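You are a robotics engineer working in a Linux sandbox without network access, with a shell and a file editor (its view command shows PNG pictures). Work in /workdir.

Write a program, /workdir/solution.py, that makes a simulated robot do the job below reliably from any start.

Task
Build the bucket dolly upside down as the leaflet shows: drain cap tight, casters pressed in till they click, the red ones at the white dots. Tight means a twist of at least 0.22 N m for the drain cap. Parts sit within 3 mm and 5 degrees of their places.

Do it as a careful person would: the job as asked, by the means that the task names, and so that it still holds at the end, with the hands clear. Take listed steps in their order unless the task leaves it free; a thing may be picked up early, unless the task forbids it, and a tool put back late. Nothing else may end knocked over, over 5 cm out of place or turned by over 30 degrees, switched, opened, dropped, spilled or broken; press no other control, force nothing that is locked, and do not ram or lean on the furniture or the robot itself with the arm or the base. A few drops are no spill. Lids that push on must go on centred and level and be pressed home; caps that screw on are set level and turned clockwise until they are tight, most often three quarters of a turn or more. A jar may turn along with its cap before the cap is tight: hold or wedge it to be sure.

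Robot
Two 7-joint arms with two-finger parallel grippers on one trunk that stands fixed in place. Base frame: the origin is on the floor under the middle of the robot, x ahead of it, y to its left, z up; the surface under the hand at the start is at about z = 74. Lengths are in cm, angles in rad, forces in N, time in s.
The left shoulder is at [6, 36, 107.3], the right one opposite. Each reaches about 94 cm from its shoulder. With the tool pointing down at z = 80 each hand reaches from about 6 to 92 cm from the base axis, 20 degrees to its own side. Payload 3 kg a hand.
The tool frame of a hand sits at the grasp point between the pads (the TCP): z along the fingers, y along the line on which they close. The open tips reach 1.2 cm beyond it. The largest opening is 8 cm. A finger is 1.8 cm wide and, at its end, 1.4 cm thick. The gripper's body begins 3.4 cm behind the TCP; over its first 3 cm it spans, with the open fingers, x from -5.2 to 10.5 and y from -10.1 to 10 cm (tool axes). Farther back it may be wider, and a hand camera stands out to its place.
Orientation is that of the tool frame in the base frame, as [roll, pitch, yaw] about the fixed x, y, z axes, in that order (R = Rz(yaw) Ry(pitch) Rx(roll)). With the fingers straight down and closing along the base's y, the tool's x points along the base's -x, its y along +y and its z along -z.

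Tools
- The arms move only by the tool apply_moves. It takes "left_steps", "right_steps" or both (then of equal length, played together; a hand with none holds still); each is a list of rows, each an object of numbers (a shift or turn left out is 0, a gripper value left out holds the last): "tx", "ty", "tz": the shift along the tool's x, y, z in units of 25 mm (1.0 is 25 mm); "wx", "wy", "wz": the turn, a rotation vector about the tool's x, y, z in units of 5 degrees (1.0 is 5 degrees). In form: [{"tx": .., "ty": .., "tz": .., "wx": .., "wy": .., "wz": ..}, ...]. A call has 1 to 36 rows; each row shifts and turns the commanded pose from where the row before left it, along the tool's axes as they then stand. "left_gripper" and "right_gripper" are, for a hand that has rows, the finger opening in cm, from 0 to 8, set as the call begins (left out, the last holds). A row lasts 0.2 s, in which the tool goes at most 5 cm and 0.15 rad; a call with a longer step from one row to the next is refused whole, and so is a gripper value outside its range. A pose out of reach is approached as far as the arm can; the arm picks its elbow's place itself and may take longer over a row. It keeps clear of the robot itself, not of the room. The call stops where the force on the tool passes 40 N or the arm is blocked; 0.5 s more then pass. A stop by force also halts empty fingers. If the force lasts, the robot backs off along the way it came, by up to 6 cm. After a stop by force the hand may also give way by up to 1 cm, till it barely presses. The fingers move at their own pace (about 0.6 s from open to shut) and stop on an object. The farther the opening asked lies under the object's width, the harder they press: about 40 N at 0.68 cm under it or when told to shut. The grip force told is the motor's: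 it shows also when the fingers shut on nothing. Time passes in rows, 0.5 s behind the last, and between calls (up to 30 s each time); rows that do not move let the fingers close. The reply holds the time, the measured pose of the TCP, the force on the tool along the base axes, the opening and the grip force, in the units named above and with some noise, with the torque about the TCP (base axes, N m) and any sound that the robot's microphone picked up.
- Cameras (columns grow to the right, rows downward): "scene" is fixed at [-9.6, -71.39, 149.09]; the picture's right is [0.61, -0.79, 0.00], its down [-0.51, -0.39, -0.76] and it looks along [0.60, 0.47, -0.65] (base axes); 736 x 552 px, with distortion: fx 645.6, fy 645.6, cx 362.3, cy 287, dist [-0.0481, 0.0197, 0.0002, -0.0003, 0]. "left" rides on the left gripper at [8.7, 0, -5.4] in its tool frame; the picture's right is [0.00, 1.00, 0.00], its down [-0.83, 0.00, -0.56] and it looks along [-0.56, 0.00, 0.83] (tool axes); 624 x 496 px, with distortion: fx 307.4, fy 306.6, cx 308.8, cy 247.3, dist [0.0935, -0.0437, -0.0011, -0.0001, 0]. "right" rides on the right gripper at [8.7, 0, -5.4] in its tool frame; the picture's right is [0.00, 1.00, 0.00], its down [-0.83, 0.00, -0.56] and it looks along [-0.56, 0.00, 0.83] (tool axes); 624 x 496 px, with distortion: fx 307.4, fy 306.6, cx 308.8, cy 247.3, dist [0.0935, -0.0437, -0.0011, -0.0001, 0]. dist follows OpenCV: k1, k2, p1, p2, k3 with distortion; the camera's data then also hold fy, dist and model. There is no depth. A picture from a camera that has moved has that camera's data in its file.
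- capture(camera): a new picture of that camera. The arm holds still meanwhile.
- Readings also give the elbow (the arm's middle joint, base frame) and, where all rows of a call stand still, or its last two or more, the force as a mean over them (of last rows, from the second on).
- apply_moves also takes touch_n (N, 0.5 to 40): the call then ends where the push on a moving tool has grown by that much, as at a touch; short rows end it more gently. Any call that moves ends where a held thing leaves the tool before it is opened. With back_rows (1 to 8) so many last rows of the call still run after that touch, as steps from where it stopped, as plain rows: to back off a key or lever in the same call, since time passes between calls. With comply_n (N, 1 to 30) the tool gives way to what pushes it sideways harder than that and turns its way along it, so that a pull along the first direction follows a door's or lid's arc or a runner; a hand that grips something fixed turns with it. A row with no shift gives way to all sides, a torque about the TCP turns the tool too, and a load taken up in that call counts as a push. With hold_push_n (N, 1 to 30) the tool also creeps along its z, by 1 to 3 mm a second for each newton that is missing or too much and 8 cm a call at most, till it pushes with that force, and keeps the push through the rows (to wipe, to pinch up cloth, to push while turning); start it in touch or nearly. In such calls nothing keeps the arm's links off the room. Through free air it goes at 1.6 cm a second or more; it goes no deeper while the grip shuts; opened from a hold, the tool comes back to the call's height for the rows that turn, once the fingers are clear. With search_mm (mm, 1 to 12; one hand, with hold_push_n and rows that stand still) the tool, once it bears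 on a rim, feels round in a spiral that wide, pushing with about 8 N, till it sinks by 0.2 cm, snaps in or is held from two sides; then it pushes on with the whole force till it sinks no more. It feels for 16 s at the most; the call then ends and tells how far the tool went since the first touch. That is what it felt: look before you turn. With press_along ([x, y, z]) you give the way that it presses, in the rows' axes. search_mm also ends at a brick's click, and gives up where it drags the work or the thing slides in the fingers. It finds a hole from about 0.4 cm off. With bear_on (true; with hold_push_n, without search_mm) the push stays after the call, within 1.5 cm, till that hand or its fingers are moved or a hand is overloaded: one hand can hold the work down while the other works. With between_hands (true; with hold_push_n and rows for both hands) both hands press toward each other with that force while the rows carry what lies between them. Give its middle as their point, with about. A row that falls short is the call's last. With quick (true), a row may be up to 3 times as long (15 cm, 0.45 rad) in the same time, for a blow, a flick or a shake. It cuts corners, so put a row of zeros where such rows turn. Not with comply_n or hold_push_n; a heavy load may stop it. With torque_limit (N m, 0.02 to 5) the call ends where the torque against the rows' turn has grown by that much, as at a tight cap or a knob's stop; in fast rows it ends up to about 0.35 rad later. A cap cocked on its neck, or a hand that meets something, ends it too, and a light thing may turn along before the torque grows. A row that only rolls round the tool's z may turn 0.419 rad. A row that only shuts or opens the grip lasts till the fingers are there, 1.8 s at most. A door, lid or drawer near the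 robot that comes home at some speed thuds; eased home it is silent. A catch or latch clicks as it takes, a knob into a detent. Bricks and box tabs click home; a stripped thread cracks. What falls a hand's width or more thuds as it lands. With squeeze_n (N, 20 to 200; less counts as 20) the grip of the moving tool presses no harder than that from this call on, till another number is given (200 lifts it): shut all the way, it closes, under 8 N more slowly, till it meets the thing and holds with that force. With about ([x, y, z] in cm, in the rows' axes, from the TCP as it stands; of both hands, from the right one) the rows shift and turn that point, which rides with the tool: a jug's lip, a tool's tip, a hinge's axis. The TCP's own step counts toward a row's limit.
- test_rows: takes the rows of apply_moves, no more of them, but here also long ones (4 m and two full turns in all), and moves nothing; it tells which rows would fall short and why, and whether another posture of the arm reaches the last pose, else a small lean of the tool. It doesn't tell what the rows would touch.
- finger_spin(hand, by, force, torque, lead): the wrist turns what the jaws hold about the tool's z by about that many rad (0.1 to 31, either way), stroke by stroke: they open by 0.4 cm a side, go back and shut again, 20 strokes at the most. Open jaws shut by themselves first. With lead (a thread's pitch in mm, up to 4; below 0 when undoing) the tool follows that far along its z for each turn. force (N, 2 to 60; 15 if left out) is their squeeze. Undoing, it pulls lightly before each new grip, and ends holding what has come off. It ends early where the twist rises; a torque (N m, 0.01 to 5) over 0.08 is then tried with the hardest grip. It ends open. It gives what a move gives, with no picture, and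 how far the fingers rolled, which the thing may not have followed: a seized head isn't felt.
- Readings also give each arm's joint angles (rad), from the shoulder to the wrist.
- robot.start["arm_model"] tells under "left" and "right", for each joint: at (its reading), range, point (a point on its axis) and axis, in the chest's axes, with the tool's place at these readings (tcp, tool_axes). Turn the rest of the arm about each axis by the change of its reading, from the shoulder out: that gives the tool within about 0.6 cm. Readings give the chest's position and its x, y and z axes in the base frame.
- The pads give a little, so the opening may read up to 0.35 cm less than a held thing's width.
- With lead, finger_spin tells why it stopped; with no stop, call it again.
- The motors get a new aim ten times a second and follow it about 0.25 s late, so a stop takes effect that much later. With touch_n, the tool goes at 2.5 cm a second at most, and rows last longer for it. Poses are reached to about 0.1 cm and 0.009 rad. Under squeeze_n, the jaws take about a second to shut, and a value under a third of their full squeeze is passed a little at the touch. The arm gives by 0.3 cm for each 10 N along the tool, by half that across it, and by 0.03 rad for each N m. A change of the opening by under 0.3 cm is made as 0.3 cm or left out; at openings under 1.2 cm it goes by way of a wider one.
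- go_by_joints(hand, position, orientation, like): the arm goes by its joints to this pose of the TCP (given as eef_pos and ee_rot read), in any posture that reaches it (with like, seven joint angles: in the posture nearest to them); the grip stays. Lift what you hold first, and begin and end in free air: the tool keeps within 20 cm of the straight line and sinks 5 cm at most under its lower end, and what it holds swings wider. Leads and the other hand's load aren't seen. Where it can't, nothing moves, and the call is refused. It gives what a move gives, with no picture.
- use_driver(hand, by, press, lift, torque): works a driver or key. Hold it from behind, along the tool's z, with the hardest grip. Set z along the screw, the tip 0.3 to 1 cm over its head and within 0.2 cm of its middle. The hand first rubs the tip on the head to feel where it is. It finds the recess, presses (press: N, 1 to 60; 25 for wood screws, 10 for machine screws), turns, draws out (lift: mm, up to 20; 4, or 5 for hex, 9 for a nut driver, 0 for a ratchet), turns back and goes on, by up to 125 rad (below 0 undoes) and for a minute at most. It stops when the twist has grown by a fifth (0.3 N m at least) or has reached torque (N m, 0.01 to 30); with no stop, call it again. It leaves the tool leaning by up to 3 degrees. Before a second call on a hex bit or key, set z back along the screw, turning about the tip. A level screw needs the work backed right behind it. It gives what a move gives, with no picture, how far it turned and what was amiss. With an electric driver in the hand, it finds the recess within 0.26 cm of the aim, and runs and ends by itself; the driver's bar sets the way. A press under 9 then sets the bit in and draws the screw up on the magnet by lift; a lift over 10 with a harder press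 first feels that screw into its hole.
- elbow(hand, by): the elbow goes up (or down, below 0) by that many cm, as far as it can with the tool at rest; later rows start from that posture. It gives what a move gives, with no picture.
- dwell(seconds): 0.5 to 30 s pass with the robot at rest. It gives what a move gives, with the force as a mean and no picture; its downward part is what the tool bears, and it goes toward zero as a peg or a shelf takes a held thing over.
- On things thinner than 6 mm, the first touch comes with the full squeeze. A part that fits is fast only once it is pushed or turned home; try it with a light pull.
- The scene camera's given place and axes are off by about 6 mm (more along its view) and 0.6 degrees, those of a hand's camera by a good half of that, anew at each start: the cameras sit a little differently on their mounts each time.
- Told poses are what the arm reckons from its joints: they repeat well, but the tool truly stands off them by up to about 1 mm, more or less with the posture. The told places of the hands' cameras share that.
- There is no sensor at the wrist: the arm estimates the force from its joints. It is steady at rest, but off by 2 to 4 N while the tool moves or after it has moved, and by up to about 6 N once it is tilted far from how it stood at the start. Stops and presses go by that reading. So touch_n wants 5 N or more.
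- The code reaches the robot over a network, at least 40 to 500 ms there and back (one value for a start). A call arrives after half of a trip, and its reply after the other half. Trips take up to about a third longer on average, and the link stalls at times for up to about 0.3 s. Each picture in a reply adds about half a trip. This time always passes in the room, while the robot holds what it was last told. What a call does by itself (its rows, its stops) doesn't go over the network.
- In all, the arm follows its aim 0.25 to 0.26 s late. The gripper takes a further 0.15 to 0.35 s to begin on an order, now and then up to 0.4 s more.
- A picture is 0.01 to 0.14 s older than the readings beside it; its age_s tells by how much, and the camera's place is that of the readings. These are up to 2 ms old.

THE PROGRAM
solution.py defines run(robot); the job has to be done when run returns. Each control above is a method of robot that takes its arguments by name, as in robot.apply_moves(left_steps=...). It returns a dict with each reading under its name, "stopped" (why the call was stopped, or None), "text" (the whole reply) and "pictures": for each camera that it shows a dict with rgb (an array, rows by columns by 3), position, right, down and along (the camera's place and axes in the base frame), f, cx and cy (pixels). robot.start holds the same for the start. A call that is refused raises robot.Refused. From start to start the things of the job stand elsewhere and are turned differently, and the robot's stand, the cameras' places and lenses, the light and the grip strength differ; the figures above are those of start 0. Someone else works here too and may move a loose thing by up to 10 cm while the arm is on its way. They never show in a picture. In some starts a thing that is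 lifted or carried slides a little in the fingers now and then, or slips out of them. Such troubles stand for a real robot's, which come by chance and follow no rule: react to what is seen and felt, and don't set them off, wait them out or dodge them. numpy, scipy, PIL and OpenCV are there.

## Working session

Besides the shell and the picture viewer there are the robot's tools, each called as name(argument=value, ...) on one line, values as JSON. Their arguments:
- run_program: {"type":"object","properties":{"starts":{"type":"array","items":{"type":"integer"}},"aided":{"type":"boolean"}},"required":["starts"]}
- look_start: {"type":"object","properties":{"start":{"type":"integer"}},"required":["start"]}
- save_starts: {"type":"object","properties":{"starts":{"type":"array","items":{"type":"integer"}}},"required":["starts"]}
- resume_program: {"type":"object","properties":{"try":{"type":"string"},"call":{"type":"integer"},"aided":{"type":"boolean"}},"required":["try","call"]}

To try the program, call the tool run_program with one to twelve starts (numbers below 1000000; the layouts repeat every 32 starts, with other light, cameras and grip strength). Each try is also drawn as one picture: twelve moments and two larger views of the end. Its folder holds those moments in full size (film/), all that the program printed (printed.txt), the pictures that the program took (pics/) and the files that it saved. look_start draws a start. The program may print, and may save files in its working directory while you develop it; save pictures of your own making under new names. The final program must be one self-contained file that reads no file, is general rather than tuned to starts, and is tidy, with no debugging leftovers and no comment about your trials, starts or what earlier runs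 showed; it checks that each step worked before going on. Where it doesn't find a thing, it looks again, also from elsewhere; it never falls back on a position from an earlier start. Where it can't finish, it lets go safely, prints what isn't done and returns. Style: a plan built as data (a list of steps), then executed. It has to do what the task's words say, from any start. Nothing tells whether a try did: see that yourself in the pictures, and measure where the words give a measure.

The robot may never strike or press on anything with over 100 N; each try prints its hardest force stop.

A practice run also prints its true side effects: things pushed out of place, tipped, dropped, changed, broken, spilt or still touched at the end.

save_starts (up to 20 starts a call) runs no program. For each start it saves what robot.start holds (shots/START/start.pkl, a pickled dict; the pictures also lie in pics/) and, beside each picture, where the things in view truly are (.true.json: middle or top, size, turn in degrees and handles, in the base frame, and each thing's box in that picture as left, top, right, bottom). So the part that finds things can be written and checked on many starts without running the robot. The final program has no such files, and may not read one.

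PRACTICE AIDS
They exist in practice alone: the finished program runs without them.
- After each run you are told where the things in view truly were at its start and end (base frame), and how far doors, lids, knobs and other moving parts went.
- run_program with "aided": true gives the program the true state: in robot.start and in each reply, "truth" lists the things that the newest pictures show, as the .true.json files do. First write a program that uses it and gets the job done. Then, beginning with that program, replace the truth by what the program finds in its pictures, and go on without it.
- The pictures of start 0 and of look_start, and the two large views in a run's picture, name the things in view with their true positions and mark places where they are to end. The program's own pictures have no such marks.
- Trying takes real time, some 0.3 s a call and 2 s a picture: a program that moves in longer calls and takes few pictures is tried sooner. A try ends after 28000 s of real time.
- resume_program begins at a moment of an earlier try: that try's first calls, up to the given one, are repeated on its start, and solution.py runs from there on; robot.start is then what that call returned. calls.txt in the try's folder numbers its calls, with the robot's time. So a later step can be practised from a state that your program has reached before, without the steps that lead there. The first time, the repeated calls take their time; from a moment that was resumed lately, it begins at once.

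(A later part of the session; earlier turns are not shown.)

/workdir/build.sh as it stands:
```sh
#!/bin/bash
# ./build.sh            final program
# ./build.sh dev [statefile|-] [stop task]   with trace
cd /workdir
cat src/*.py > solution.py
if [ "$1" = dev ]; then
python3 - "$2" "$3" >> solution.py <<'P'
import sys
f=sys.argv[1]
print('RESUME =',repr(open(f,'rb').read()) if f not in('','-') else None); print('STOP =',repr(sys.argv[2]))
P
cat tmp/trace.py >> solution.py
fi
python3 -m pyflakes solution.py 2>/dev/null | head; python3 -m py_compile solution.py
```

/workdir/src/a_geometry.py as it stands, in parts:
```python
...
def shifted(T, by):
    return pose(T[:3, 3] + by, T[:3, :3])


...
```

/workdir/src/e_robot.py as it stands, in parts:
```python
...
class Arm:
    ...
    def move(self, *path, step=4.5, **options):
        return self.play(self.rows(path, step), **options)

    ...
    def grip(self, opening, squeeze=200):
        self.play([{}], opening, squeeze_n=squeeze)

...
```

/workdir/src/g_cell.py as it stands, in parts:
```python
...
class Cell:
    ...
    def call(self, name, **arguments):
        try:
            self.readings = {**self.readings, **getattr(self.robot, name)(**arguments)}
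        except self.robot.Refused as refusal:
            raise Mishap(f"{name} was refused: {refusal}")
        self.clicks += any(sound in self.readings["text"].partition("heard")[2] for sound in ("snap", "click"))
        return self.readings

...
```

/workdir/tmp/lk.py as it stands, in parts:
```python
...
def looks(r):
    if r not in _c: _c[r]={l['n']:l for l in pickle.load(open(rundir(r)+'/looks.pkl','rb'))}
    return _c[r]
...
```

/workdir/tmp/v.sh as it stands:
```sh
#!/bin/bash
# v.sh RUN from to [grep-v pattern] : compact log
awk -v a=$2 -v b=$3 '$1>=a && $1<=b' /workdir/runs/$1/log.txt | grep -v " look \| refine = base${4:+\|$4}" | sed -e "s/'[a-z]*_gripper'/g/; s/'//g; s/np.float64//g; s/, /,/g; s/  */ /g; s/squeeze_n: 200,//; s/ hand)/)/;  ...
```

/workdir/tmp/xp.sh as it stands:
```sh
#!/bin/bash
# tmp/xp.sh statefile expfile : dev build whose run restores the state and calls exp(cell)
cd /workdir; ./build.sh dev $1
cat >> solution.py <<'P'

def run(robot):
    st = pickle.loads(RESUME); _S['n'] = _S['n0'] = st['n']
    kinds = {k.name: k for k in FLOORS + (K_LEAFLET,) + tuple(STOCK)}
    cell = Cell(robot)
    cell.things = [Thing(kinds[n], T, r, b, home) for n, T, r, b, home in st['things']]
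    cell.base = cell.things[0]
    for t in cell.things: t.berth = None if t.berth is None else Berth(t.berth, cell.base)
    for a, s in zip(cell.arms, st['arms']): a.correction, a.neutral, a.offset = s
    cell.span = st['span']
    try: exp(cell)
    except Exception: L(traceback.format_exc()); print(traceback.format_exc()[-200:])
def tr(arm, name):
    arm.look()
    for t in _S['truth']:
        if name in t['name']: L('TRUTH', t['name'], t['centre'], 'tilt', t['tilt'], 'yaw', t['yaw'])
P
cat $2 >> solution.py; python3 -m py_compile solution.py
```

run_program(starts=[10,11,12,13,14,15], aided=true)

```text
start 10: the program ran to its end; ended at 1040 s after 471 calls; force stops 1, the hardest at 40 N; side effects: none; picture: runs/024_start10/film.png
truly, at the start (base frame, cm): rubber bumper middle [56.5, -37.7, 74.8], turned -177.0 degrees; caster sleeve middle [83.7, -32.7, 75.5], turned -66.0 degrees; rubber bumper middle [61.3, -46.3, 74.8], turned 52.0 degrees; caster sleeve middle [88.9, -12.8, 75.5], turned -168.0 degrees; rubber bumper middle [65.0, -38.0, 74.8], turned -90.0 degrees; caster sleeve middle [52.7, -48.3, 75.5], turned 141.0 degrees; rubber bumper middle [58.1, -57.9, 74.8], turned 109.0 degrees; caster sleeve middle [77.8, -59.2, 75.5], turned 162.0 degrees; rubber bumper middle [74.8, -40.1, 74.8], turned 72.0 degrees; caster sleeve middle [70.7, -53.2, 75.5], turned -145.0 degrees; drain strainer middle [92.6, -47.6, 75.2], turned 145.0 degrees; drain gasket middle [89.4, -38.4, 74.4], turned 178.0 degrees; plain caster middle [56.0, 26.7, 78.3], turned -4.0 degrees; plain caster middle [69.0, 29.2, 78.8], turned -90.0 degrees; braked caster middle [64.6, 13.1, 75.5], turned 145.0 degrees; braked caster middle [85.9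, 30.3, 75.5], turned -178.0 degrees
truly, at the end (base frame, cm): rubber bumper middle [82.4, -6.2, 78.2], turned 91.0 degrees; caster sleeve middle [56.8, -14.5, 79.5], turned -38.0 degrees; rubber bumper middle [72.6, -19.7, 78.2], turned 163.0 degrees; caster sleeve middle [72.7, -19.7, 79.5], turned 156.0 degrees; rubber bumper middle [56.7, 2.2, 78.2], turned -110.0 degrees; caster sleeve middle [82.4, -6.1, 79.5], turned 29.0 degrees; rubber bumper middle [56.8, -14.5, 78.2], turned 137.0 degrees; caster sleeve middle [72.5, 7.4, 79.5], turned -146.0 degrees; rubber bumper middle [72.5, 7.4, 78.2], turned 167.0 degrees; caster sleeve middle [56.7, 2.1, 79.5], turned -94.0 degrees; drain gasket middle [68.2, -6.2, 77.8], turned 169.0 degrees; plain caster middle [56.0, 26.7, 78.3], turned -4.0 degrees; plain caster middle [69.0, 29.2, 78.8], turned -90.0 degrees; braked caster middle [56.7, 0.6, 83.1], turned -90.0 degrees; braked caster middle [85.9, 30.3, 75.5], turned -178.0 degrees; plain caster middle [54.8, 10.8, 75.5], turned 151.0 degrees
Mishap: the right hand was stopped on its way: stopped in row 4 (right hand): the held thing left the tool; the commanded pose is now the measured one.
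Mishap: there is no way to take a red caster.
Mishap: there is no way to take a red caster.
Mishap: there is no way to take a red caster.
Mishap: there is no way to take a red caster.
Mishap: there is no way to take a red caster.
Mishap: there is no way to take a red caster.
Mishap: there is no way to take a red caster.
Mishap: there is no way to take a red caster.
Mishap: there is no way to take a red caster.
Mishap: there is no way to take a red caster.
Mishap: there is no way to take a red caster.
Mishap: there is no way to take a red caster.
Mishap: there is no way to take a red caster.
Mishap: there is no way to take a red caster.
Mishap: there is no way to take a red caster.
Mishap: there is no way to take a red caster.
Mishap: there is no way to take a red caster.
Mishap: there is no way to take a red caster.
Not done: red caster into socket 4; grey caster into socket 1; grey caster into socket 2; grey caster into socket 5

start 11: the program ran to its end; ended at 1477 s after 670 calls; force stops 0; side effects: none; picture: runs/024_start11/film.png
truly, at the start (base frame, cm): rubber bumper middle [49.8, -33.0, 74.8], turned -178.0 degrees; caster sleeve middle [58.7, -30.9, 75.5], turned -153.0 degrees; rubber bumper middle [54.0, -42.2, 74.8], turned 67.0 degrees; caster sleeve middle [85.2, -5.4, 75.5], turned -28.0 degrees; rubber bumper middle [62.2, -53.4, 74.8], turned -95.0 degrees; caster sleeve middle [85.5, -15.5, 75.5], turned 4.0 degrees; rubber bumper middle [87.4, -42.6, 74.8], turned 127.0 degrees; caster sleeve middle [54.5, -20.7, 75.5], turned 18.0 degrees; rubber bumper middle [70.1, -29.6, 74.8], turned 169.0 degrees; caster sleeve middle [83.5, -30.5, 75.5], turned -39.0 degrees; drain strainer middle [65.6, -38.1, 75.2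], turned -77.0 degrees; drain gasket middle [66.8, -41.0, 74.4], turned -113.0 degrees; plain caster middle [56.1, 46.0, 75.5], turned -148.0 degrees; plain caster middle [68.5, 34.7, 78.3], turned 147.0 degrees; braked caster middle [59.0, 24.9, 78.8], turned -90.0 degrees; braked caster middle [90.6, 34.0, 75.5], turned 168.0 degrees
truly, at the end (base frame, cm): rubber bumper middle [52.2, -8.6, 78.2], turned 132.0 degrees; caster sleeve middle [77.6, 0.7, 79.5], turned 122.0 degrees; rubber bumper middle [51.5, 8.1, 78.2], turned 123.0 degrees; caster sleeve middle [68.3, -13.1, 79.5], turned -77.0 degrees; rubber bumper middle [67.3, 13.9, 78.2], turned 58.0 degrees; caster sleeve middle [52.2, -8.6, 79.5], turned 133.0 degrees; rubber bumper middle [68.3, -13.2, 78.2], turned 55.0 degrees; caster sleeve middle [67.2, 13.8, 79.5], turned 65.0 degrees; rubber bumper middle [77.5, 0.6, 78.2], turned 107.0 degrees; caster sleeve middle [51.6, 8.0, 79.5], turned 20.0 degrees; drain gasket middle [67.4, -0.1, 78.2], turned -85.0 degrees; plain caster middle [67.3, 12.6, 83.1], turned -88.0 degrees; plain caster middle [68.3, -14.4, 83.1], turned -88.0 degrees; braked caster middle [51.6, 6.5, 83.1], turned -88.0 degrees; braked caster middle [52.2, -10.2, 83.1], turned -88.0 degrees; plain caster middle [77.6, -0.6, 83.1], turned -87.0 degrees
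Mishap: the left hand was stopped on its way: stopped in row 3 (left hand): the held thing left the tool; the commanded pose is now the measured one.
The dolly is built.

start 12: the program ran to its end; ended at 827 s after 365 calls; force stops 0; side effects: none; picture: runs/024_start12/film.png
truly, at the start (base frame, cm): rubber bumper middle [44.1, -28.6, 74.8], turned -95.0 degrees; caster sleeve middle [59.7, -30.2, 75.5], turned -178.0 degrees; rubber bumper middle [46.6, -42.9, 74.8], turned 118.0 degrees; caster sleeve middle [72.1, -45.9, 75.5], turned 113.0 degrees; rubber bumper middle [53.2, -29.2, 74.8], turned 163.0 degrees; caster sleeve middle [66.9, -15.3, 75.5], turned 93.0 degrees; rubber bumper middle [61.6, -47.4, 74.8], turned 77.0 degrees; caster sleeve middle [80.3, -17.2, 75.5], turned -20.0 degrees; rubber bumper middle [82.7, -34.7, 74.8], turned 179.0 degrees; caster sleeve middle [69.0, -30.6, 75.5], turned -169.0 degrees; drain strainer middle [73.8, -25.5, 75.2], turned -109.0 degrees; drain gasket middle [64.1, -35.8, 74.4], turned 92.0 degrees; plain caster middle [44.3, 44.2, 75.5], turned -95.0 degrees; plain caster middle [57.9, 48.4, 75.5], turned 62.0 degrees; braked caster middle [54.0, 29.9, 78.8], turned -90.0 degrees; braked caster middle [66.9, 42.6, 78.8], turned -91.0 degrees
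truly, at the end (base frame, cm): rubber bumper middle [72.6, 4.5, 78.2], turned -64.0 degrees; caster sleeve middle [46.9, -3.7, 79.5], turned -142.0 degrees; rubber bumper middle [62.7, -9.0, 78.2], turned 163.0 degrees; caster sleeve middle [62.9, 18.0, 79.5], turned 169.0 degrees; rubber bumper middle [46.9, -3.8, 78.2], turned -172.0 degrees; caster sleeve middle [66.9, -9.4, 75.0], turned 145.0 degrees; rubber bumper middle [47.0, 13.0, 78.2], turned 51.0 degrees; caster sleeve middle [46.9, 13.0, 79.5], turned 9.0 degrees; rubber bumper middle [62.9, 18.0, 78.2], turned -105.0 degrees; caster sleeve middle [72.6, 4.5, 79.5], turned -149.0 degrees; drain gasket middle [58.4, 4.6, 77.8], turned 54.0 degrees; plain caster middle [44.3, 44.2, 75.5], turned -95.0 degrees; plain caster middle [57.9, 48.4, 75.5], turned 62.0 degrees; braked caster middle [54.0, 29.9, 78.8], turned -90.0 degrees; braked caster middle [66.9, 42.6, 78.8], turned -91.0 degrees; plain caster middle [64.0, 30.2, 78.8], turned -90.0 degrees
Mishap: the grasp of a bumper failed.
Mishap: a sleeve did not come away: stopped in row 8 (right hand): the held thing left the tool; the commanded pose is now the measured one.
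Mishap: there is no way to take a sleeve.
Mishap: there is no way to take a sleeve.
Mishap: there is no way to take a sleeve.
Mishap: there is no way to take a sleeve.
Mishap: there is no way to take a sleeve.
Mishap: there is no way to take a sleeve.
Mishap: there is no way to take a sleeve.
Mishap: there is no way to take a sleeve.
Mishap: there is no way to take a sleeve.
Mishap: there is no way to take a sleeve.
Mishap: there is no way to take a sleeve.
Mishap: there is no way to take a sleeve.
Mishap: there is no way to take a sleeve.
Mishap: there is no way to take a sleeve.
Mishap: there is no way to take a sleeve.
Mishap: there is no way to take a sleeve.
Mishap: there is no way to take a sleeve.
Mishap: there is no way to take a sleeve.
Not done: sleeve into socket 5; red caster into socket 3; red caster into socket 4; grey caster into socket 1; grey caster into socket 2; grey caster into socket 5

start 13: the program ran to its end; ended at 481 s after 199 calls; force stops 0; side effects: none; picture: runs/024_start13/film.png
truly, at the start (base frame, cm): rubber bumper middle [53.6, -39.7, 74.8], turned -81.0 degrees; caster sleeve middle [70.2, -37.6, 75.5], turned 180.0 degrees; rubber bumper middle [85.7, -55.8, 74.8], turned -52.0 degrees; caster sleeve middle [94.7, -38.7, 75.5], turned -171.0 degrees; rubber bumper middle [61.8, -60.3, 74.8], turned -107.0 degrees; caster sleeve middle [60.6, -51.7, 75.5], turned 102.0 degrees; rubber bumper middle [65.4, -44.1, 74.8], turned -111.0 degrees; caster sleeve middle [58.3, -46.8, 75.5], turned -57.0 degrees; rubber bumper middle [71.0, -56.2, 74.8], turned -41.0 degrees; caster sleeve middle [63.0, -37.1, 75.5], turned -151.0 degrees; drain strainer middle [89.4, -19.2, 75.2], turned -94.0 degrees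; drain gasket middle [89.0, -28.5, 74.4], turned -72.0 degrees; plain caster middle [67.1, 40.4, 75.5], turned -120.0 degrees; plain caster middle [69.0, 29.2, 78.8], turned -90.0 degrees; braked caster middle [61.5, 12.4, 75.5], turned 149.0 degrees; braked caster middle [87.4, 28.0, 75.5], turned -135.0 degrees
truly, at the end (base frame, cm): caster sleeve middle [70.2, -37.6, 75.5], turned 180.0 degrees; rubber bumper middle [85.7, -55.8, 74.8], turned -52.0 degrees; caster sleeve middle [94.7, -38.7, 75.5], turned -171.0 degrees; rubber bumper middle [61.8, -60.3, 74.8], turned -107.0 degrees; caster sleeve middle [60.6, -51.7, 75.5], turned 102.0 degrees; rubber bumper middle [65.4, -44.1, 74.8], turned -111.0 degrees; caster sleeve middle [58.3, -46.8, 75.5], turned -57.0 degrees; rubber bumper middle [71.0, -56.2, 74.8], turned -41.0 degrees; caster sleeve middle [63.0, -37.1, 75.5], turned -151.0 degrees; plain caster middle [67.1, 40.4, 75.5], turned -120.0 degrees; plain caster middle [69.0, 29.2, 78.8], turned -90.0 degrees; braked caster middle [61.5, 12.4, 75.5], turned 149.0 degrees; braked caster middle [87.4, 28.0, 75.5], turned -135.0 degrees; plain caster middle [81.1, 13.6, 75.5], turned 95.0 degrees
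Mishap: the right hand does not reach [83. -5. 84.].
Mishap: there is no way to take the bumper in its seat.
Mishap: there is no way to take the bumper in its seat.
Mishap: there is no way to take the bumper in its seat.
Mishap: there is no way to take the bumper in its seat.
Mishap: there is no way to take the bumper in its seat.
Mishap: there is no way to take the bumper in its seat.
Mishap: there is no way to take the bumper in its seat.
Mishap: there is no way to take the bumper in its seat.
Mishap: there is no way to take the bumper in its seat.
Mishap: there is no way to take the bumper in its seat.
Mishap: there is no way to take the bumper in its seat.
Mishap: there is no way to take the bumper in its seat.
Mishap: there is no way to take the bumper in its seat.
Mishap: there is no way to take the bumper in its seat.
Mishap: there is no way to take the bumper in its seat.
Mishap: there is no way to take the bumper in its seat.
Mishap: there is no way to take the bumper in its seat.
Not done: bumper over socket 1; bumper over socket 2; bumper over socket 3; bumper over socket 4; bumper over socket 5; sleeve into socket 1; sleeve into socket 2; sleeve into socket 3; sleeve into socket 4; sleeve into socket 5; red caster into socket 3; red caster into socket 4; grey caster into socket 1; grey caster into socket 2; grey caster into socket 5

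start 14: the program ran to its end; ended at 1282 s after 571 calls; force stops 0; side effects: none; picture: runs/024_start14/film.png
truly, at the start (base frame, cm): rubber bumper middle [73.8, -45.0, 74.8], turned 56.0 degrees; caster sleeve middle [51.6, -28.9, 75.5], turned 55.0 degrees; rubber bumper middle [47.7, -37.8, 74.8], turned 148.0 degrees; caster sleeve middle [49.7, -48.0, 75.5], turned 124.0 degrees; rubber bumper middle [88.3, -35.8, 74.8], turned -171.0 degrees; caster sleeve middle [45.0, -26.2, 75.5], turned 127.0 degrees; rubber bumper middle [84.6, -26.4, 74.8], turned -166.0 degrees; caster sleeve middle [62.1, -54.3, 75.5], turned 29.0 degrees; rubber bumper middle [63.9, -35.1, 74.8], turned -91.0 degrees; caster sleeve middle [85.9, -0.4, 75.5], turned 70.0 degrees; drain strainer middle [86.7, -13.3, 75.2], turned -171.0 degrees; drain gasket middle [56.0, -38.7, 74.4], turned -137.0 degrees; plain caster middle [52.0, 42.4, 75.5], turned 47.0 degrees; plain caster middle [64.0, 34.2, 78.8], turned -90.0 degrees; braked caster middle [59.0, 24.9, 78.8], turned -90.0 degrees; braked caster middle [84.9, 24.1, 75.5], turned 157.0 degrees
truly, at the end (base frame, cm): rubber bumper middle [78.3, 0.7, 78.2], turned 17.0 degrees; rubber bumper middle [53.1, -9.3, 78.2], turned 104.0 degrees; caster sleeve middle [78.2, 0.8, 79.5], turned -32.0 degrees; rubber bumper middle [69.4, -13.3, 78.2], turned -114.0 degrees; caster sleeve middle [67.6, 13.6, 79.5], turned 157.0 degrees; rubber bumper middle [67.6, 13.5, 78.2], turned 79.0 degrees; caster sleeve middle [69.4, -13.3, 79.5], turned 24.0 degrees; drain gasket middle [64.1, -0.1, 77.8], turned -118.0 degrees; plain caster middle [52.0, 42.4, 75.5], turned 47.0 degrees; plain caster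 middle [77.1, 1.3, 83.2], turned 154.0 degrees; braked caster middle [52.2, 5.8, 83.1], turned -86.0 degrees; braked caster middle [53.3, -10.8, 83.1], turned -86.0 degrees; plain caster middle [70.7, 18.2, 75.5], turned -122.0 degrees; drain cap middle [64.1, -0.2, 80.1], turned -34.0 degrees
Mishap: a sleeve slipped out of the fingers.
Mishap: there is no way to take the grey caster in its seat.
Mishap: there is no way to take the grey caster in its seat.
Mishap: there is no way to take the grey caster in its seat.
Mishap: there is no way to take the grey caster in its seat.
Mishap: there is no way to take the grey caster in its seat.
Mishap: there is no way to take the grey caster in its seat.
Mishap: there is no way to take the grey caster in its seat.
Mishap: there is no way to take the grey caster in its seat.
Mishap: there is no way to take the grey caster in its seat.
Mishap: there is no way to take the grey caster in its seat.
Mishap: there is no way to take the grey caster in its seat.
Mishap: there is no way to take the grey caster in its seat.
Mishap: there is no way to take the grey caster in its seat.
Mishap: there is no way to take the grey caster in its seat.
Mishap: there is no way to take the grey caster in its seat.
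Mishap: there is no way to take the grey caster in its seat.
Mishap: there is no way to take the grey caster in its seat.
Not done: grey caster into socket 1; grey caster into socket 2; grey caster into socket 5

start 15: the program ran to its end; ended at 1516 s after 657 calls; force stops 0; side effects: none; picture: runs/024_start15/film.png
truly, at the start (base frame, cm): rubber bumper middle [54.0, -38.1, 74.8], turned -93.0 degrees; caster sleeve middle [81.8, -41.0, 75.5], turned -148.0 degrees; rubber bumper middle [50.2, -52.9, 74.8], turned 135.0 degrees; caster sleeve middle [72.2, -25.4, 75.5], turned 90.0 degrees; rubber bumper middle [60.1, -47.7, 74.8], turned -105.0 degrees; caster sleeve middle [76.6, -40.2, 75.5], turned -91.0 degrees; rubber bumper middle [71.4, -52.7, 74.8], turned 78.0 degrees; caster sleeve middle [83.3, -21.1, 75.5], turned 82.0 degrees; rubber bumper middle [68.0, -42.7, 74.8], turned -180.0 degrees; caster sleeve middle [47.4, -36.3, 75.5], turned 164.0 degrees; drain strainer middle [64.5, -35.5, 75.2], turned -139.0 degrees; drain gasket middle [79.8, -55.4, 74.4], turned -151.0 degrees; plain caster middle [46.3, 30.9, 75.5], turned 148.0 degrees; plain caster middle [64.0, 29.2, 78.8], turned -90.0 degrees; braked caster middle [58.1, 12.7, 75.5], turned -126.0 degrees; braked caster middle [63.8, 45.9, 75.5], turned -69.0 degrees
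truly, at the end (base frame, cm): rubber bumper middle [68.1, -18.1, 78.2], turned -81.0 degrees; caster sleeve middle [51.7, 3.3, 79.5], turned -94.0 degrees; rubber bumper middle [52.1, -13.5, 78.2], turned -176.0 degrees; caster sleeve middle [77.6, -4.3, 79.5], turned 114.0 degrees; rubber bumper middle [51.7, 3.2, 78.2], turned 40.0 degrees; caster sleeve middle [67.4, 8.9, 79.5], turned -78.0 degrees; rubber bumper middle [67.4, 8.9, 78.2], turned 129.0 degrees; rubber bumper middle [77.6, -4.4, 78.2], turned -167.0 degrees; caster sleeve middle [52.1, -13.3, 79.5], turned -168.0 degrees; drain gasket middle [63.3, -4.7, 77.8], turned -105.0 degrees; plain caster middle [77.6, -5.6, 83.1], turned -88.0 degrees; braked caster middle [52.1, -14.9, 83.1], turned -88.0 degrees; braked caster middle [51.7, 1.8, 83.1], turned -89.0 degrees; plain caster middle [67.4, 7.6, 83.1], turned -89.0 degrees; drain cap middle [63.3, -4.7, 80.1], turned -172.0 degrees
Mishap: the right hand was stopped on its way: stopped in row 14 (right hand): the held thing left the tool; the commanded pose is now the measured one.
Mishap: the right hand was stopped on its way: stopped in row 3 (right hand): the held thing left the tool; the commanded pose is now the measured one.
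Mishap: a grey caster did not come away: stopped in row 8 (right hand): the held thing left the tool; the commanded pose is now the measured one.
The dolly is built.
```

```bash
cd /workdir; grep -n "MISHAP" runs/024_start13/log.txt | head -2; W=200 tmp/v.sh 024_start13 178 199 "MISHAP there\|carry_out" | tail -42
```

```text
325: 198    MISHAP the right hand does not reach [83. -5. 84.]
327: 198   MISHAP there is no way to take the bumper in its seat
 178 . r24 {touch_n: 7} p[81.35,-4.23,82.09] F[-0.1,3.1,0.4] Mz0.01 w1.05 t442.6 stopped in row 10 (right): TOUCH 
 179 . r19 {touch_n: 7} p[81.34,-4.22,82.08] F[0.0,2.9,0.2] Mz0.03 w1.05 t444.0 stopped in row 4 (right): TOUCH 
 180 . r3 p[81.42,-4.3,82.59] F[-0.2,4.0,0.7] Mz-0.03 w1.05 t445.1 q[0.3,1.1,0.2,1.0,-0.1,0.9,-0.4] 
 181 . r22 {touch_n: 7} p[81.47,-4.3,82.19] F[0.3,2.1,1.7] Mz-0.06 w1.05 t447.0 stopped in row 7 (right): TOUCH 
 182 . r20 {touch_n: 7} p[81.46,-4.3,82.18] F[-0.1,2.2,1.6] Mz-0.03 w1.05 t448.4 stopped in row 4 (right): TOUCH 
 183 . r3 p[81.46,-4.08,82.8] F[0.1,2.1,0.7] Mz-0.07 w1.05 t449.5 q[0.3,1.1,0.2,1.0,-0.1,0.9,-0.4] 
 184 . r24 {touch_n: 7} p[81.4,-4.07,82.08] F[-2.3,1.5,1.5] Mz0.07 w1.05 t451.8 stopped in row 8 (right): TOUCH 
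 185 . r19 {touch_n: 7} p[81.39,-4.09,82.07] F[0.5,0.8,1.6] Mz0.14 w1.05 t453.2 stopped in row 5 (right): TOUCH 
 186 . r3 p[81.25,-4.02,82.74] F[1.6,1.7,1.4] Mz0.03 w1.05 t454.4 q[0.3,1.1,0.2,1.0,-0.1,0.9,-0.4] 
 187 . r23 {touch_n: 7} p[81.25,-4.09,81.62] F[0.4,1.4,2.2] Mz0.11 w1.05 t457.2 stopped in row 11 (right): TOUCH 
 188 . r1 p[81.25,-4.08,81.7] F[1.3,1.1,1.4] Mz0.14 w1.05 t457.9 
 189 . r1 {g: 2.49} p[81.25,-4.07,81.7] F[-0.5,2.9,0.4] Mz0.05 w2.55 t459.1 
 190 . r5 p[81.17,-4.09,85.18] F[0.8,2.0,-1.0] Mz-0.04 w2.55 t460.6 q[0.3,1.1,0.2,1.0,-0.1,0.9,-0.4] 
 191 . r2 p[81.24,-4.07,88.25] F[0.1,3.2,0.5] Mz-0.02 w2.55 t461.8 
 192 refit = [68.73,-5.54,74.0] up[-0.0,0.0,1.0] yaw0.2 s0.70
 192 snug r0.35 moved [0.01 0. 0.01] yaw -0.0 TRUTH d[0.04,0.11,0.02] tilt0 yaw173.0 PRIOR d[0.03,0.11,0.01] ti
 192 seated = False
 192 tamp: 
 193 . r9 {g: 3.8} p[82.05,-5.04,85.56] F[-1.4,1.5,0.4] Mz-0.03 w3.85 t464.0 q[0.4,1.3,0.1,0.5,-0.0,1.3,0.1] right hand OOR: row 6 (row 6: the arm is stretched; short by 0.6 cm and 0.105 rad) 
 194 . r4 {g: 3.8} p[82.0,-5.14,85.49] F[0.5,3.0,1.3] Mz-0.05 w3.85 t464.9 q[0.4,1.3,0.0,0.6,-0.0,1.2,0.1] right hand OOR: row 1 (row 1: the arm is stretched; short by 0.6 cm and 0.087 rad) 
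 194 unwind: right
 195 . r2 p[81.93,-5.15,92.05] F[-1.3,2.8,1.1] Mz-0.01 w3.85 t466.1 
 196 . r7 p[67.99,-19.17,114.05] F[-0.6,2.7,-0.8] Mz0.08 w3.85 t469.3 q[0.2,0.2,0.0,1.6,0.0,1.2,-0.0] 
 197 . r0 {hand: right,position: [55,-32,114],orientation: [3.141592653589793,0,3.141592653589793],like: [0,0.25,0,1.75,0,1.15,0]} p[55.1,-32.04,114.01] F[0.7,3.1,2.0] Mz0.02 w3.85 t470.8 
 198 . r12 {g: 3.8} p[81.2,-6.97,85.49] F[-0.1,0.8,-0.5] Mz-0.04 w3.85 t474.1 q[0.3,1.3,0.1,0.6,-0.1,1.3,0.4] right hand OOR: row 11 (row 11: the arm is stretched; short by 2.7 cm and 0.0 rad) 
 198 MISHAP the right hand does not reach [83. -5. 84.]
 199 . r16 p[55.99,-60.04,110.13] F[-0.2,2.6,0.2] Mz0.06 w3.85 t481.1 q[-0.3,0.0,-0.1,2.0,-0.0,1.2,-0.4] 
 199 end real 665s cpu 131s rss 496
```

View /workdir/runs/024_start13/film.png

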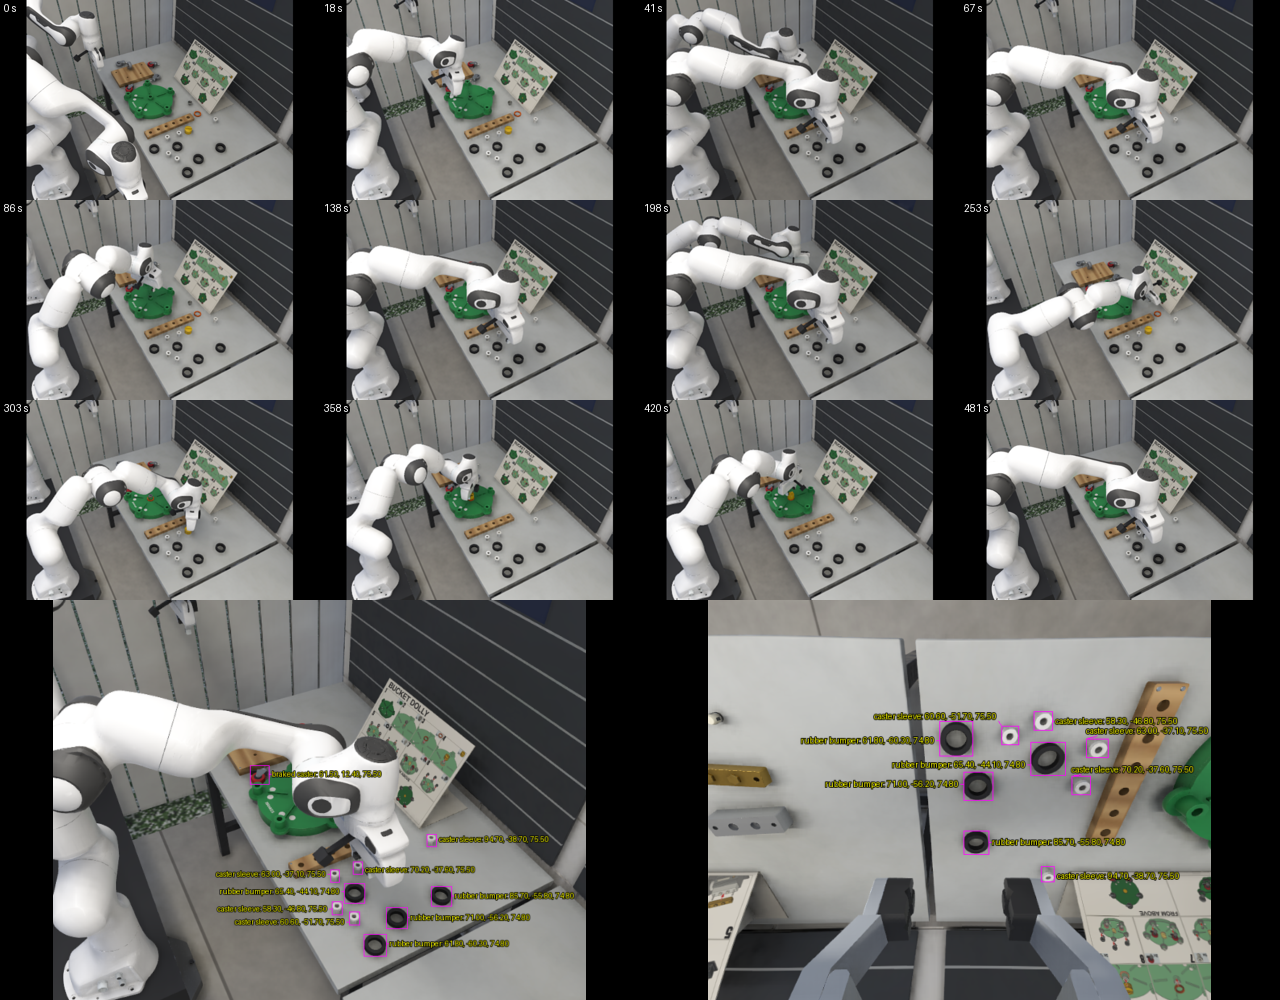

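```bash
cd /workdir && W=210 tmp/v.sh 024_start14 535 571 "MISHAP there\|grey caster into socket 1 real 1[0-9][0-9][0-9]s cpu 1[5-9]" | grep -v " \. [lr][0-9] \| refine" | tail -30; grep "carry_out: \|MISHAP" runs/024_start14/log.txt | uniq -w 40 | sed -n '14,30p' | cut -c1-100
```

```text
 557 locate = True grey caster r0.54 [63.9,35.58,74.41] up[0.0,-0.0,1.0] yaw-90.2 TRUTH d[-0.1,0.11,0.05] tilt0 yaw-90.0
 557 sighted = True
 557 take: 
 559 . l13 {touch_n: 8} p[63.94,34.19,80.82] F[-0.2,-1.4,2.2] Mz0.08 w4.32 t1253.0 
 560 enter: 
 562 . l19 p[74.22,-1.54,91.09] F[-0.4,1.0,1.0] Mz-0.02 w2.81 t1261.7 q[0.4,0.9,0.2,1.0,-0.2,1.2,0.1] 
 563 regard_load: PRIOR d[0.05,0.02,0.02] tilt0 yaw154.0
 563 regard_load = in tool: d[0. 0. 0.] [0. 0. 0.]
 563 refit = [64.06,-0.07,74.0] up[-0.0,0.0,1.0] yaw3.6 s0.68
 563 aim = [76.88,1.5,85.06] up[0.0,-0.0,-1.0] yaw153.6 HELD d[0.05,0.02,0.02] tilt0 yaw154.0
 566 . l24 {touch_n: 7} p[77.01,1.4,85.17] F[1.4,-2.0,4.7] Mz-0.04 w2.81 t1270.5 
 570 carry_out: ===== grey caster into socket 1 real 1714s cpu 183s
 570 carry_out: ===== grey caster into socket 1 real 1714s cpu 183s
 570 carry_out: ===== grey caster into socket 1 real 1714s cpu 184s
 570 carry_out: ===== grey caster into socket 1 real 1715s cpu 184s
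 570 carry_out: ===== grey caster into socket 1 real 1715s cpu 184s
 570 carry_out: ===== grey caster into socket 1 real 1715s cpu 184s
 570 carry_out: ===== grey caster into socket 1 real 1715s cpu 184s
 570 carry_out: ===== grey caster into socket 1 real 1715s cpu 184s
 570 carry_out: ===== grey caster into socket 1 real 1715s cpu 184s
 570 carry_out: ===== grey caster into socket 1 real 1715s cpu 184s
 570 carry_out: ===== grey caster into socket 1 real 1715s cpu 185s
 570 carry_out: ===== grey caster into socket 1 real 1715s cpu 185s
 570 carry_out: ===== grey caster into socket 1 real 1716s cpu 185s
 570 carry_out: ===== grey caster into socket 1 real 1716s cpu 185s
 570 carry_out: ===== grey caster into socket 1 real 1716s cpu 185s
 570 carry_out: ===== grey caster into socket 1 real 1716s cpu 185s
 570 carry_out: ===== grey caster into socket 1 real 1716s cpu 185s
 571 . l18 p[56.44,60.01,110.15] F[0.1,-0.9,2.0] Mz0.0 w4.3 t1281.8 q[-0.3,0.0,-0.1,2.0,-0.0,1.2,-0.4] 
 571 end real 1720s cpu 185s rss 492
 352  carry_out: ===== sleeve into socket 5  real 1036s cpu 157s
 371  carry_out: ===== sleeve into socket 5  real 1072s cpu 163s
 390  carry_out: ===== red caster into socket 3  real 1121s cpu 168s
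 410  carry_out: ===== red caster into socket 4  real 1197s cpu 171s
 425  carry_out: ===== red caster into socket 4  real 1222s cpu 173s
 440  carry_out: ===== red caster into socket 4  real 1250s cpu 176s
 536  carry_out: ===== red caster into socket 4  real 1582s cpu 180s
 552  carry_out: ===== grey caster into socket 1  real 1661s cpu 181s
 570  carry_out: ===== grey caster into socket 1  real 1714s cpu 183s
 570   MISHAP there is no way to take the grey caster in its seat
 570  carry_out: ===== grey caster into socket 1  real 1714s cpu 183s
 570   MISHAP there is no way to take the grey caster in its seat
 570  carry_out: ===== grey caster into socket 1  real 1714s cpu 184s
 570   MISHAP there is no way to take the grey caster in its seat
 570  carry_out: ===== grey caster into socket 1  real 1715s cpu 184s
 570   MISHAP there is no way to take the grey caster in its seat
 570  carry_out: ===== grey caster into socket 1  real 1715s cpu 184s
```

```bash
cd /workdir && grep "carry_out: \|MISHAP" runs/024_start10/log.txt | uniq -w 45 | sed -n '13,26p' | cut -c1-140;  W=210 tmp/v.sh 024_start10 425 471 "MISHAP there\|carry_out" | grep -v " \. [lr][0-9]* " | tail -24
```

```text
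 315  carry_out: ===== sleeve into socket 3  real 866s cpu 146s
 331  carry_out: ===== sleeve into socket 4  real 898s cpu 149s
 347  carry_out: ===== sleeve into socket 5  real 941s cpu 151s
 363  carry_out: ===== red caster into socket 3  real 978s cpu 153s
 378  carry_out: ===== red caster into socket 3  real 1002s cpu 155s
 454  carry_out: ===== red caster into socket 3  real 1282s cpu 160s
 470  carry_out: ===== red caster into socket 4  real 1353s cpu 163s
 470   MISHAP there is no way to take a red caster
 470  carry_out: ===== red caster into socket 4  real 1355s cpu 164s
 470   MISHAP there is no way to take a red caster
 470  carry_out: ===== red caster into socket 4  real 1357s cpu 166s
 470   MISHAP there is no way to take a red caster
 470  carry_out: ===== red caster into socket 4  real 1358s cpu 168s
 470   MISHAP there is no way to take a red caster
 433 regard_load: PRIOR d[-0.03,-0.23,0.24] tilt40 yaw0.0
 433 refine = red caster r0.70 [53.72,0.3,86.02] up[-0.0,0.71,0.71] yaw0.2 TRUTH d[-0.04,-0.06,-0.04] tilt40 yaw0.0 moved [-0. 0.17 -0.28] [-0. -0. 0.]
 433 refine = red caster r0.74 [53.72,0.55,85.83] up[-0.0,0.67,0.74] yaw0.2 TRUTH d[-0.04,0.03,-0.07] tilt40 yaw0.0 moved [-0. 0.25 -0.19] [ 2.9 0. -0. ]
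 433 regard_load = in tool: d[-0.17 0. 0.28] [ 0. 0. -0.]
 433 refit = [68.05,-6.16,74.0] up[0.0,-0.0,1.0] yaw0.3 s0.76
 433 aim = [58.02,1.47,85.41] up[-0.0,0.71,-0.71] yaw-89.7 HELD d[-0.04,-0.06,-0.04] tilt40 yaw0.0
 454 sighted: red caster at [58. 2. 83.8] left cost 0.5 w3.00/4.30 lean 0,0 -> base [56.5 2.1 78.6]
 459 refit = [68.18,-6.18,74.0] up[0.0,-0.0,1.0] yaw0.1 s0.72
 459 refine = red caster r0.61 [56.69,2.17,78.82] up[0.0,0.0,1.0] yaw-1.6 TRUTH d[0.14,-0.07,0.06] tilt0 yaw-2.0 moved [0.01 0.03 0.01] [ 0. -0. -1.8]
 459 locate = True red caster r0.61 [56.69,2.17,78.82] up[0.0,0.0,1.0] yaw-1.6 TRUTH d[0.14,-0.07,0.06] tilt0 yaw-2.0
 459 sighted = True
 459 take: 
 471 end real 1400s cpu 195s rss 494
```

```bash
cd /workdir && W=210 tmp/v.sh 024_start12 340 365 "MISHAP there\|carry_out" | tail -24; echo; W=200 tmp/v.sh 024_start11 60 135 | grep -A22 "gasket over" | tail -32
```

```text
 349 . r4 {g: 3.79} p[59.73,-30.2,78.7] F[-1.7,0.4,0.2] Mz0.14 w3.8 t793.5 q[0.2,0.5,-0.1,2.2,0.1,0.4,-0.1] 
 350 . r5 {touch_n: 8} p[59.8,-30.19,77.25] F[-0.3,0.9,1.1] Mz0.33 w3.8 t795.3 
 351 . r1 {g: 0.0} p[59.81,-30.19,77.27] F[-0.1,1.1,0.9] Mz0.29 w2.33 t796.5 
 351 enter: 
 352 . r8 {touch_n: 20} p[59.76,-30.17,80.23] F[-0.7,1.1,0.1] Mz0.03 w2.33 t798.8 
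 353 . r10 p[46.74,-3.77,87.1] F[-1.9,0.3,0.2] Mz0.33 w2.33 t801.9 q[0.6,0.2,0.1,2.3,-0.1,0.6,-0.1] 
 354 regard_load: PRIOR d[0.04,0.12,0.04] tilt1 yaw-141.0
 354 regard_load = in tool: d[0. 0. 0.] [0. 0. 0.]
 354 refit = [58.38,4.62,74.0] up[-0.0,-0.0,1.0] yaw-0.2 s0.73
 354 aim = [46.89,-3.68,81.27] up[0.0,0.0,-1.0] yaw-135.2 HELD d[0.04,0.12,0.04] tilt1 yaw-141.0
 355 . r4 p[46.84,-3.66,84.62] F[-1.5,2.3,0.6] Mz0.23 w2.33 t804.1 q[0.6,0.3,0.1,2.3,-0.1,0.5,-0.1] 
 356 . r1 p[46.96,-3.69,84.6] F[-1.7,2.0,0.7] Mz0.26 w2.33 t805.0 
 357 . r1 p[46.96,-3.69,84.61] F[-1.8,1.8,0.6] Mz0.26 w2.33 t805.9 
 358 . r1 p[46.85,-3.66,84.65] F[-1.8,1.4,0.9] Mz0.29 w2.33 t806.9 
 359 . r24 {touch_n: 7} p[46.89,-3.63,81.44] F[-1.0,2.4,0.4] Mz0.4 w2.33 t812.5 stopped in row 24 (right): TOUCH 
 360 . r1 p[46.92,-3.61,81.52] F[-0.1,2.3,-0.9] Mz0.35 w2.33 t813.6 
 361 . r1 {g: 3.79} p[46.92,-3.61,81.53] F[-0.7,2.1,-0.9] Mz0.31 w3.74 t814.9 
 362 . r5 p[46.86,-3.68,85.02] F[-0.1,1.5,-1.5] Mz0.11 w3.74 t816.6 q[0.6,0.3,0.1,2.3,-0.1,0.5,-0.1] 
 363 . r3 p[52.49,2.01,87.98] F[-2.4,-0.3,-0.6] Mz0.25 w3.74 t818.1 q[0.6,0.4,0.1,2.0,-0.1,0.7,-0.1] 
 364 refit = [58.38,4.63,74.0] up[-0.0,-0.0,1.0] yaw-0.2 s0.81
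 364 snug r0.84 moved [0.02 0.02 0.01] yaw -0.0 TRUTH d[-0.01,0.04,-0.06] tilt0 yaw-142.0 PRIOR d[-0.03,0.02,-0.06] 
 364 seated = True
 365 . r16 p[56.14,-59.96,110.03] F[-0.7,1.6,-0.5] Mz0.07 w3.74 t827.3 q[-0.0,0.0,-0.4,2.0,0.0,1.1,-0.4] 
 365 end real 1032s cpu 166s rss 491

 93 carry_out: ===== gasket over the drain real 420s cpu 118s
 93 sighted: gasket at [ 66.8 -41.1 74.4] right cost 1.7 w0.75/2.05 lean 0,0 -> base [63. -1.1 77.5]
 94 . r14 {g: 2.05} p[66.93,-42.81,81.29] F[0.3,1.2,0.9] Mz-0.1 w2.02 t285.9 q[-0.2,0.6,0.1,2.0,-0.1,0.6,-0.2] 
 95 refine = gasket r0.76 [66.77,-41.06,74.02] up[0.0,-0.0,1.0] yaw-8.4 TRUTH d[-0.03,-0.06,0.02] tilt0 yaw-113.0 moved [-0.01 0. 0.02] [ 0. -0. -0.]
 95 locate = True gasket r0.75 [66.79,-41.05,74.0] up[0.0,0.0,1.0] yaw-8.4 TRUTH d[-0.01,-0.05,-0.0] tilt0 yaw-113.0
 95 sighted = True
 95 take: 
 96 . r4 {g: 2.05} p[67.1,-42.79,76.85] F[1.3,1.0,0.1] Mz0.01 w2.02 t288.0 q[-0.2,0.7,0.1,1.9,-0.1,0.5,-0.2] 
 97 . r5 {touch_n: 8} p[67.04,-42.91,75.34] F[1.4,1.8,1.0] Mz0.02 w2.02 t289.7 
 98 . r1 {g: 0.0} p[67.05,-42.92,75.36] F[1.4,1.6,1.2] Mz0.01 w0.7 t290.9 
 98 enter: 
 99 . r8 {touch_n: 20} p[67.01,-42.93,78.27] F[0.2,0.9,-1.7] Mz-0.11 w0.7 t293.2 
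 100 . r14 p[64.05,-2.62,88.96] F[-0.6,1.0,-0.9] Mz-0.05 w0.7 t296.9 q[0.3,0.6,0.3,1.7,-0.2,0.9,0.1] 
 101 regard_load: PRIOR d[-0.11,-0.09,0.02] tilt0 yaw-93.0
 101 regard_load = in tool: d[0. 0. 0.] [0. 0. 0.]
 101 refit = [63.02,-1.11,74.01] up[0.0,0.0,1.0] yaw0.0 s0.74
 101 aim = [63.92,-2.67,78.87] up[-0.0,-0.0,-1.0] yaw-150.0 HELD d[-0.11,-0.09,0.02] tilt0 yaw-93.0
 102 . r5 p[64.08,-2.67,82.16] F[1.0,0.3,0.2] Mz-0.06 w0.7 t299.2 q[0.3,0.7,0.3,1.7,-0.3,0.7,0.2] 
 103 . r1 p[64.04,-2.58,82.16] F[1.5,0.2,0.5] Mz-0.07 w0.7 t300.0 
 104 . r1 p[63.97,-2.62,82.31] F[1.4,0.9,-0.8] Mz-0.22 w0.7 t300.9 
 105 . r25 {touch_n: 7} p[63.97,-2.63,81.57] F[1.1,0.3,1.2] Mz-0.07 w0.7 t303.1 stopped in row 8 (right): TOUCH 
 106 . r1 p[63.97,-2.67,81.65] F[1.1,0.3,-0.2] Mz-0.07 w0.7 t303.9 
 107 . r1 {g: 2.05} p[63.97,-2.67,81.66] F[1.0,0.2,-0.2] Mz-0.07 w2.1 t305.2 
```

```bash
cd /workdir && W=200 tmp/v.sh 024_start11 107 120 | head -24; grep -h "TRUTH\|PRIOR" runs/024_start11/log.txt | grep -i gasket | tail -3 | cut -c1-200; grep "seated =\|tamp =" runs/024_start11/log.txt | head -4; OMP_NUM_THREADS=1 python3 - <<'E'
import sys; sys.path.insert(0,'tmp')
from lk import *
print([(n,[ (t['centre'],t['tilt']) for t in l['truth'] if 'gasket' in t['name']]) for n,l in looks('024_start11').items() if 100<n<135])
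E
```

```text
 107 . r1 {g: 2.05} p[63.97,-2.67,81.66] F[1.0,0.2,-0.2] Mz-0.07 w2.1 t305.2 
 108 . r5 p[63.96,-2.64,85.1] F[0.1,0.9,-1.5] Mz-0.08 w2.1 t306.9 q[0.3,0.7,0.3,1.7,-0.2,0.8,0.1] 
 109 . r3 p[67.96,-2.6,92.18] F[1.2,-0.2,0.2] Mz0.08 w2.1 t308.4 q[0.3,0.7,0.3,1.5,-0.2,1.0,0.1] heard: thud heard: thud
 110 refit = [62.99,-1.1,74.0] up[0.0,0.0,1.0] yaw0.0 s0.74
 110 snug r0.08 moved [-0. -0. -0.] yaw 0.0 TRUTH d[-3.81,0.4,-0.45] tilt14 yaw-87.0 PRIOR d[-3.81,0.4,-0.45] t
 110 seated = False
 110 tamp: 
 111 . r4 {g: 3.5} p[63.03,-1.14,83.19] F[2.4,0.9,-1.0] Mz-0.13 w3.5 t310.5 q[0.3,0.7,0.3,1.7,-0.3,0.7,0.2] 
 112 . r1 p[63.09,-1.07,83.22] F[1.4,0.9,-0.8] Mz-0.03 w3.5 t311.4 
 113 . r30 {touch_n: 22} p[63.16,-1.03,79.45] F[-1.8,-1.6,13.7] Mz0.11 w3.5 t318.0 
 114 . r5 p[63.06,-1.16,82.06] F[0.6,1.4,-2.4] Mz-0.16 w3.5 t319.7 q[0.3,0.7,0.3,1.7,-0.2,0.7,0.2] 
 114 tamp = True
 114 carry_out: ===== drain cap screwed tight real 450s cpu 120s
 114 sighted: drain cap at [ 90. -23.9 75.8] right cost 8.6 w4.18/5.48 lean 22,22 -> table [ 70. -43.4 74. ]
 115 . r11 {g: 5.48} p[89.76,-24.0,86.68] F[1.0,-0.2,-0.4] Mz0.28 w5.49 t323.4 q[0.0,1.1,0.2,1.1,-0.2,0.6,-0.1] 
 116 refine = drain cap r0.78 [90.04,-23.92,74.01] up[-0.0,0.0,1.0] yaw93.3 moved [ 0.01 -0.04 0.01] [ 0. 0. -0.2]
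 116 locate = True drain cap r0.77 [90.05,-23.92,74.0] up[0.0,0.0,1.0] yaw93.2 
 116 sighted = True
 116 take: 
 117 . r5 {g: 5.48} p[89.84,-24.0,79.55] F[0.0,1.0,-0.4] Mz0.01 w5.49 t325.6 q[0.0,1.2,0.2,1.0,-0.2,0.6,-0.2] 
 118 . r10 {touch_n: 8} p[89.83,-23.94,76.69] F[-0.6,1.4,0.5] Mz-0.08 w5.49 t328.3 
 119 . r1 {g: 0.0} p[89.83,-23.94,76.72] F[-0.7,1.3,0.2] Mz-0.08 w4.03 t330.1 
 119 set_down: 
 119 enter: 
  95     refine = gasket r0.76 [66.77, -41.06, 74.02] up[0.0, -0.0, 1.0] yaw-8.4 TRUTH d[-0.03, -0.06, 0.02] tilt0 yaw-113.0 moved [-0.01  0.    0.02] [ 0. -0. -0.]
  95    locate = True gasket r0.75 [66.79, -41.05, 74.0] up[0.0, 0.0, 1.0] yaw-8.4 TRUTH d[-0.01, -0.05, -0.0] tilt0 yaw-113.0
  93   seated = True
 110   seated = False
 114   tamp = True
 185   seated = True
[(101, [([63.2, -1.0, 88.0], 0)]), (110, [([66.8, -1.5, 78.3], 14)]), (116, [([66.9, -1.4, 78.2], 12)]), (128, [([66.9, -1.4, 78.2], 12)]), (130, [([66.9, -1.4, 78.2], 12)])]
```

```bash
cd /workdir && cat > tmp/x1.py <<'E'
def exp(cell):
    arm = cell.arms[1]
    tr(arm, 'gasket')
    arm.move(shifted(arm.tool, 3.5 * Z), step=0.8)
    tr(arm, 'gasket')
    cell.call('dwell', seconds=2)
    tr(arm, 'gasket')
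    arm.grip(3.0)
    tr(arm, 'gasket')
E
tmp/xp.sh runs/024_start11/state0093.pkl tmp/x1.py; sed -n '106,110p' runs/024_start11/calls.txt | cut -c1-150
```

```text
106 303.9 s apply_moves
107 305.2 s apply_moves
108 306.9 s apply_moves
109 308.4 s apply_moves
110 308.5 s capture
```

resume_program(try="024_start11", call=107, aided=true)

```text
start 11: the program ran to its end; ended at 312 s after 7 calls; force stops 0; side effects: none; picture: runs/025_start11/film.png
truly, at the start (base frame, cm): rubber bumper middle [49.8, -33.0, 74.8], turned -178.0 degrees; caster sleeve middle [58.7, -30.9, 75.5], turned -153.0 degrees; rubber bumper middle [54.0, -42.2, 74.8], turned 67.0 degrees; caster sleeve middle [85.2, -5.4, 75.5], turned -28.0 degrees; rubber bumper middle [62.2, -53.4, 74.8], turned -95.0 degrees; caster sleeve middle [85.5, -15.5, 75.5], turned 4.0 degrees; rubber bumper middle [87.4, -42.6, 74.8], turned 127.0 degrees; caster sleeve middle [54.5, -20.7, 75.5], turned 18.0 degrees; rubber bumper middle [70.1, -29.6, 74.8], turned 169.0 degrees; caster sleeve middle [83.5, -30.5, 75.5], turned -39.0 degrees; drain strainer middle [65.6, -38.1, 75.2], turned -77.0 degrees; drain gasket middle [66.8, -41.0, 74.4], turned -113.0 degrees; plain caster middle [56.1, 46.0, 75.5], turned -148.0 degrees; plain caster middle [68.5, 34.7, 78.3], turned 147.0 degrees; braked caster middle [59.0, 24.9, 78.8], turned -90.0 degrees; braked caster middle [90.6, 34.0, 75.5], turned 168.0 degrees
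truly, at the end (base frame, cm): rubber bumper middle [49.8, -33.0, 74.8], turned -178.0 degrees; caster sleeve middle [58.7, -30.9, 75.5], turned -153.0 degrees; rubber bumper middle [54.0, -42.2, 74.8], turned 67.0 degrees; caster sleeve middle [85.2, -5.4, 75.5], turned -28.0 degrees; rubber bumper middle [62.2, -53.4, 74.8], turned -95.0 degrees; caster sleeve middle [85.5, -15.5, 75.5], turned 4.0 degrees; caster sleeve middle [54.5, -20.7, 75.5], turned 18.0 degrees; rubber bumper middle [70.1, -29.6, 74.8], turned 169.0 degrees; caster sleeve middle [83.5, -30.5, 75.5], turned -39.0 degrees; drain strainer middle [63.0, -1.0, 79.2], turned -39.0 degrees; drain gasket middle [62.8, -0.7, 79.8], turned -99.0 degrees; plain caster middle [56.1, 46.0, 75.5], turned -148.0 degrees; plain caster middle [68.5, 34.7, 78.3], turned 147.0 degrees; braked caster middle [59.0, 24.9, 78.8], turned -90.0 degrees; braked caster middle [90.6, 34.0, 75.5], turned 168.0 degrees; plain caster middle [69.0, 25.2, 78.8], turned -90.0 degrees
```

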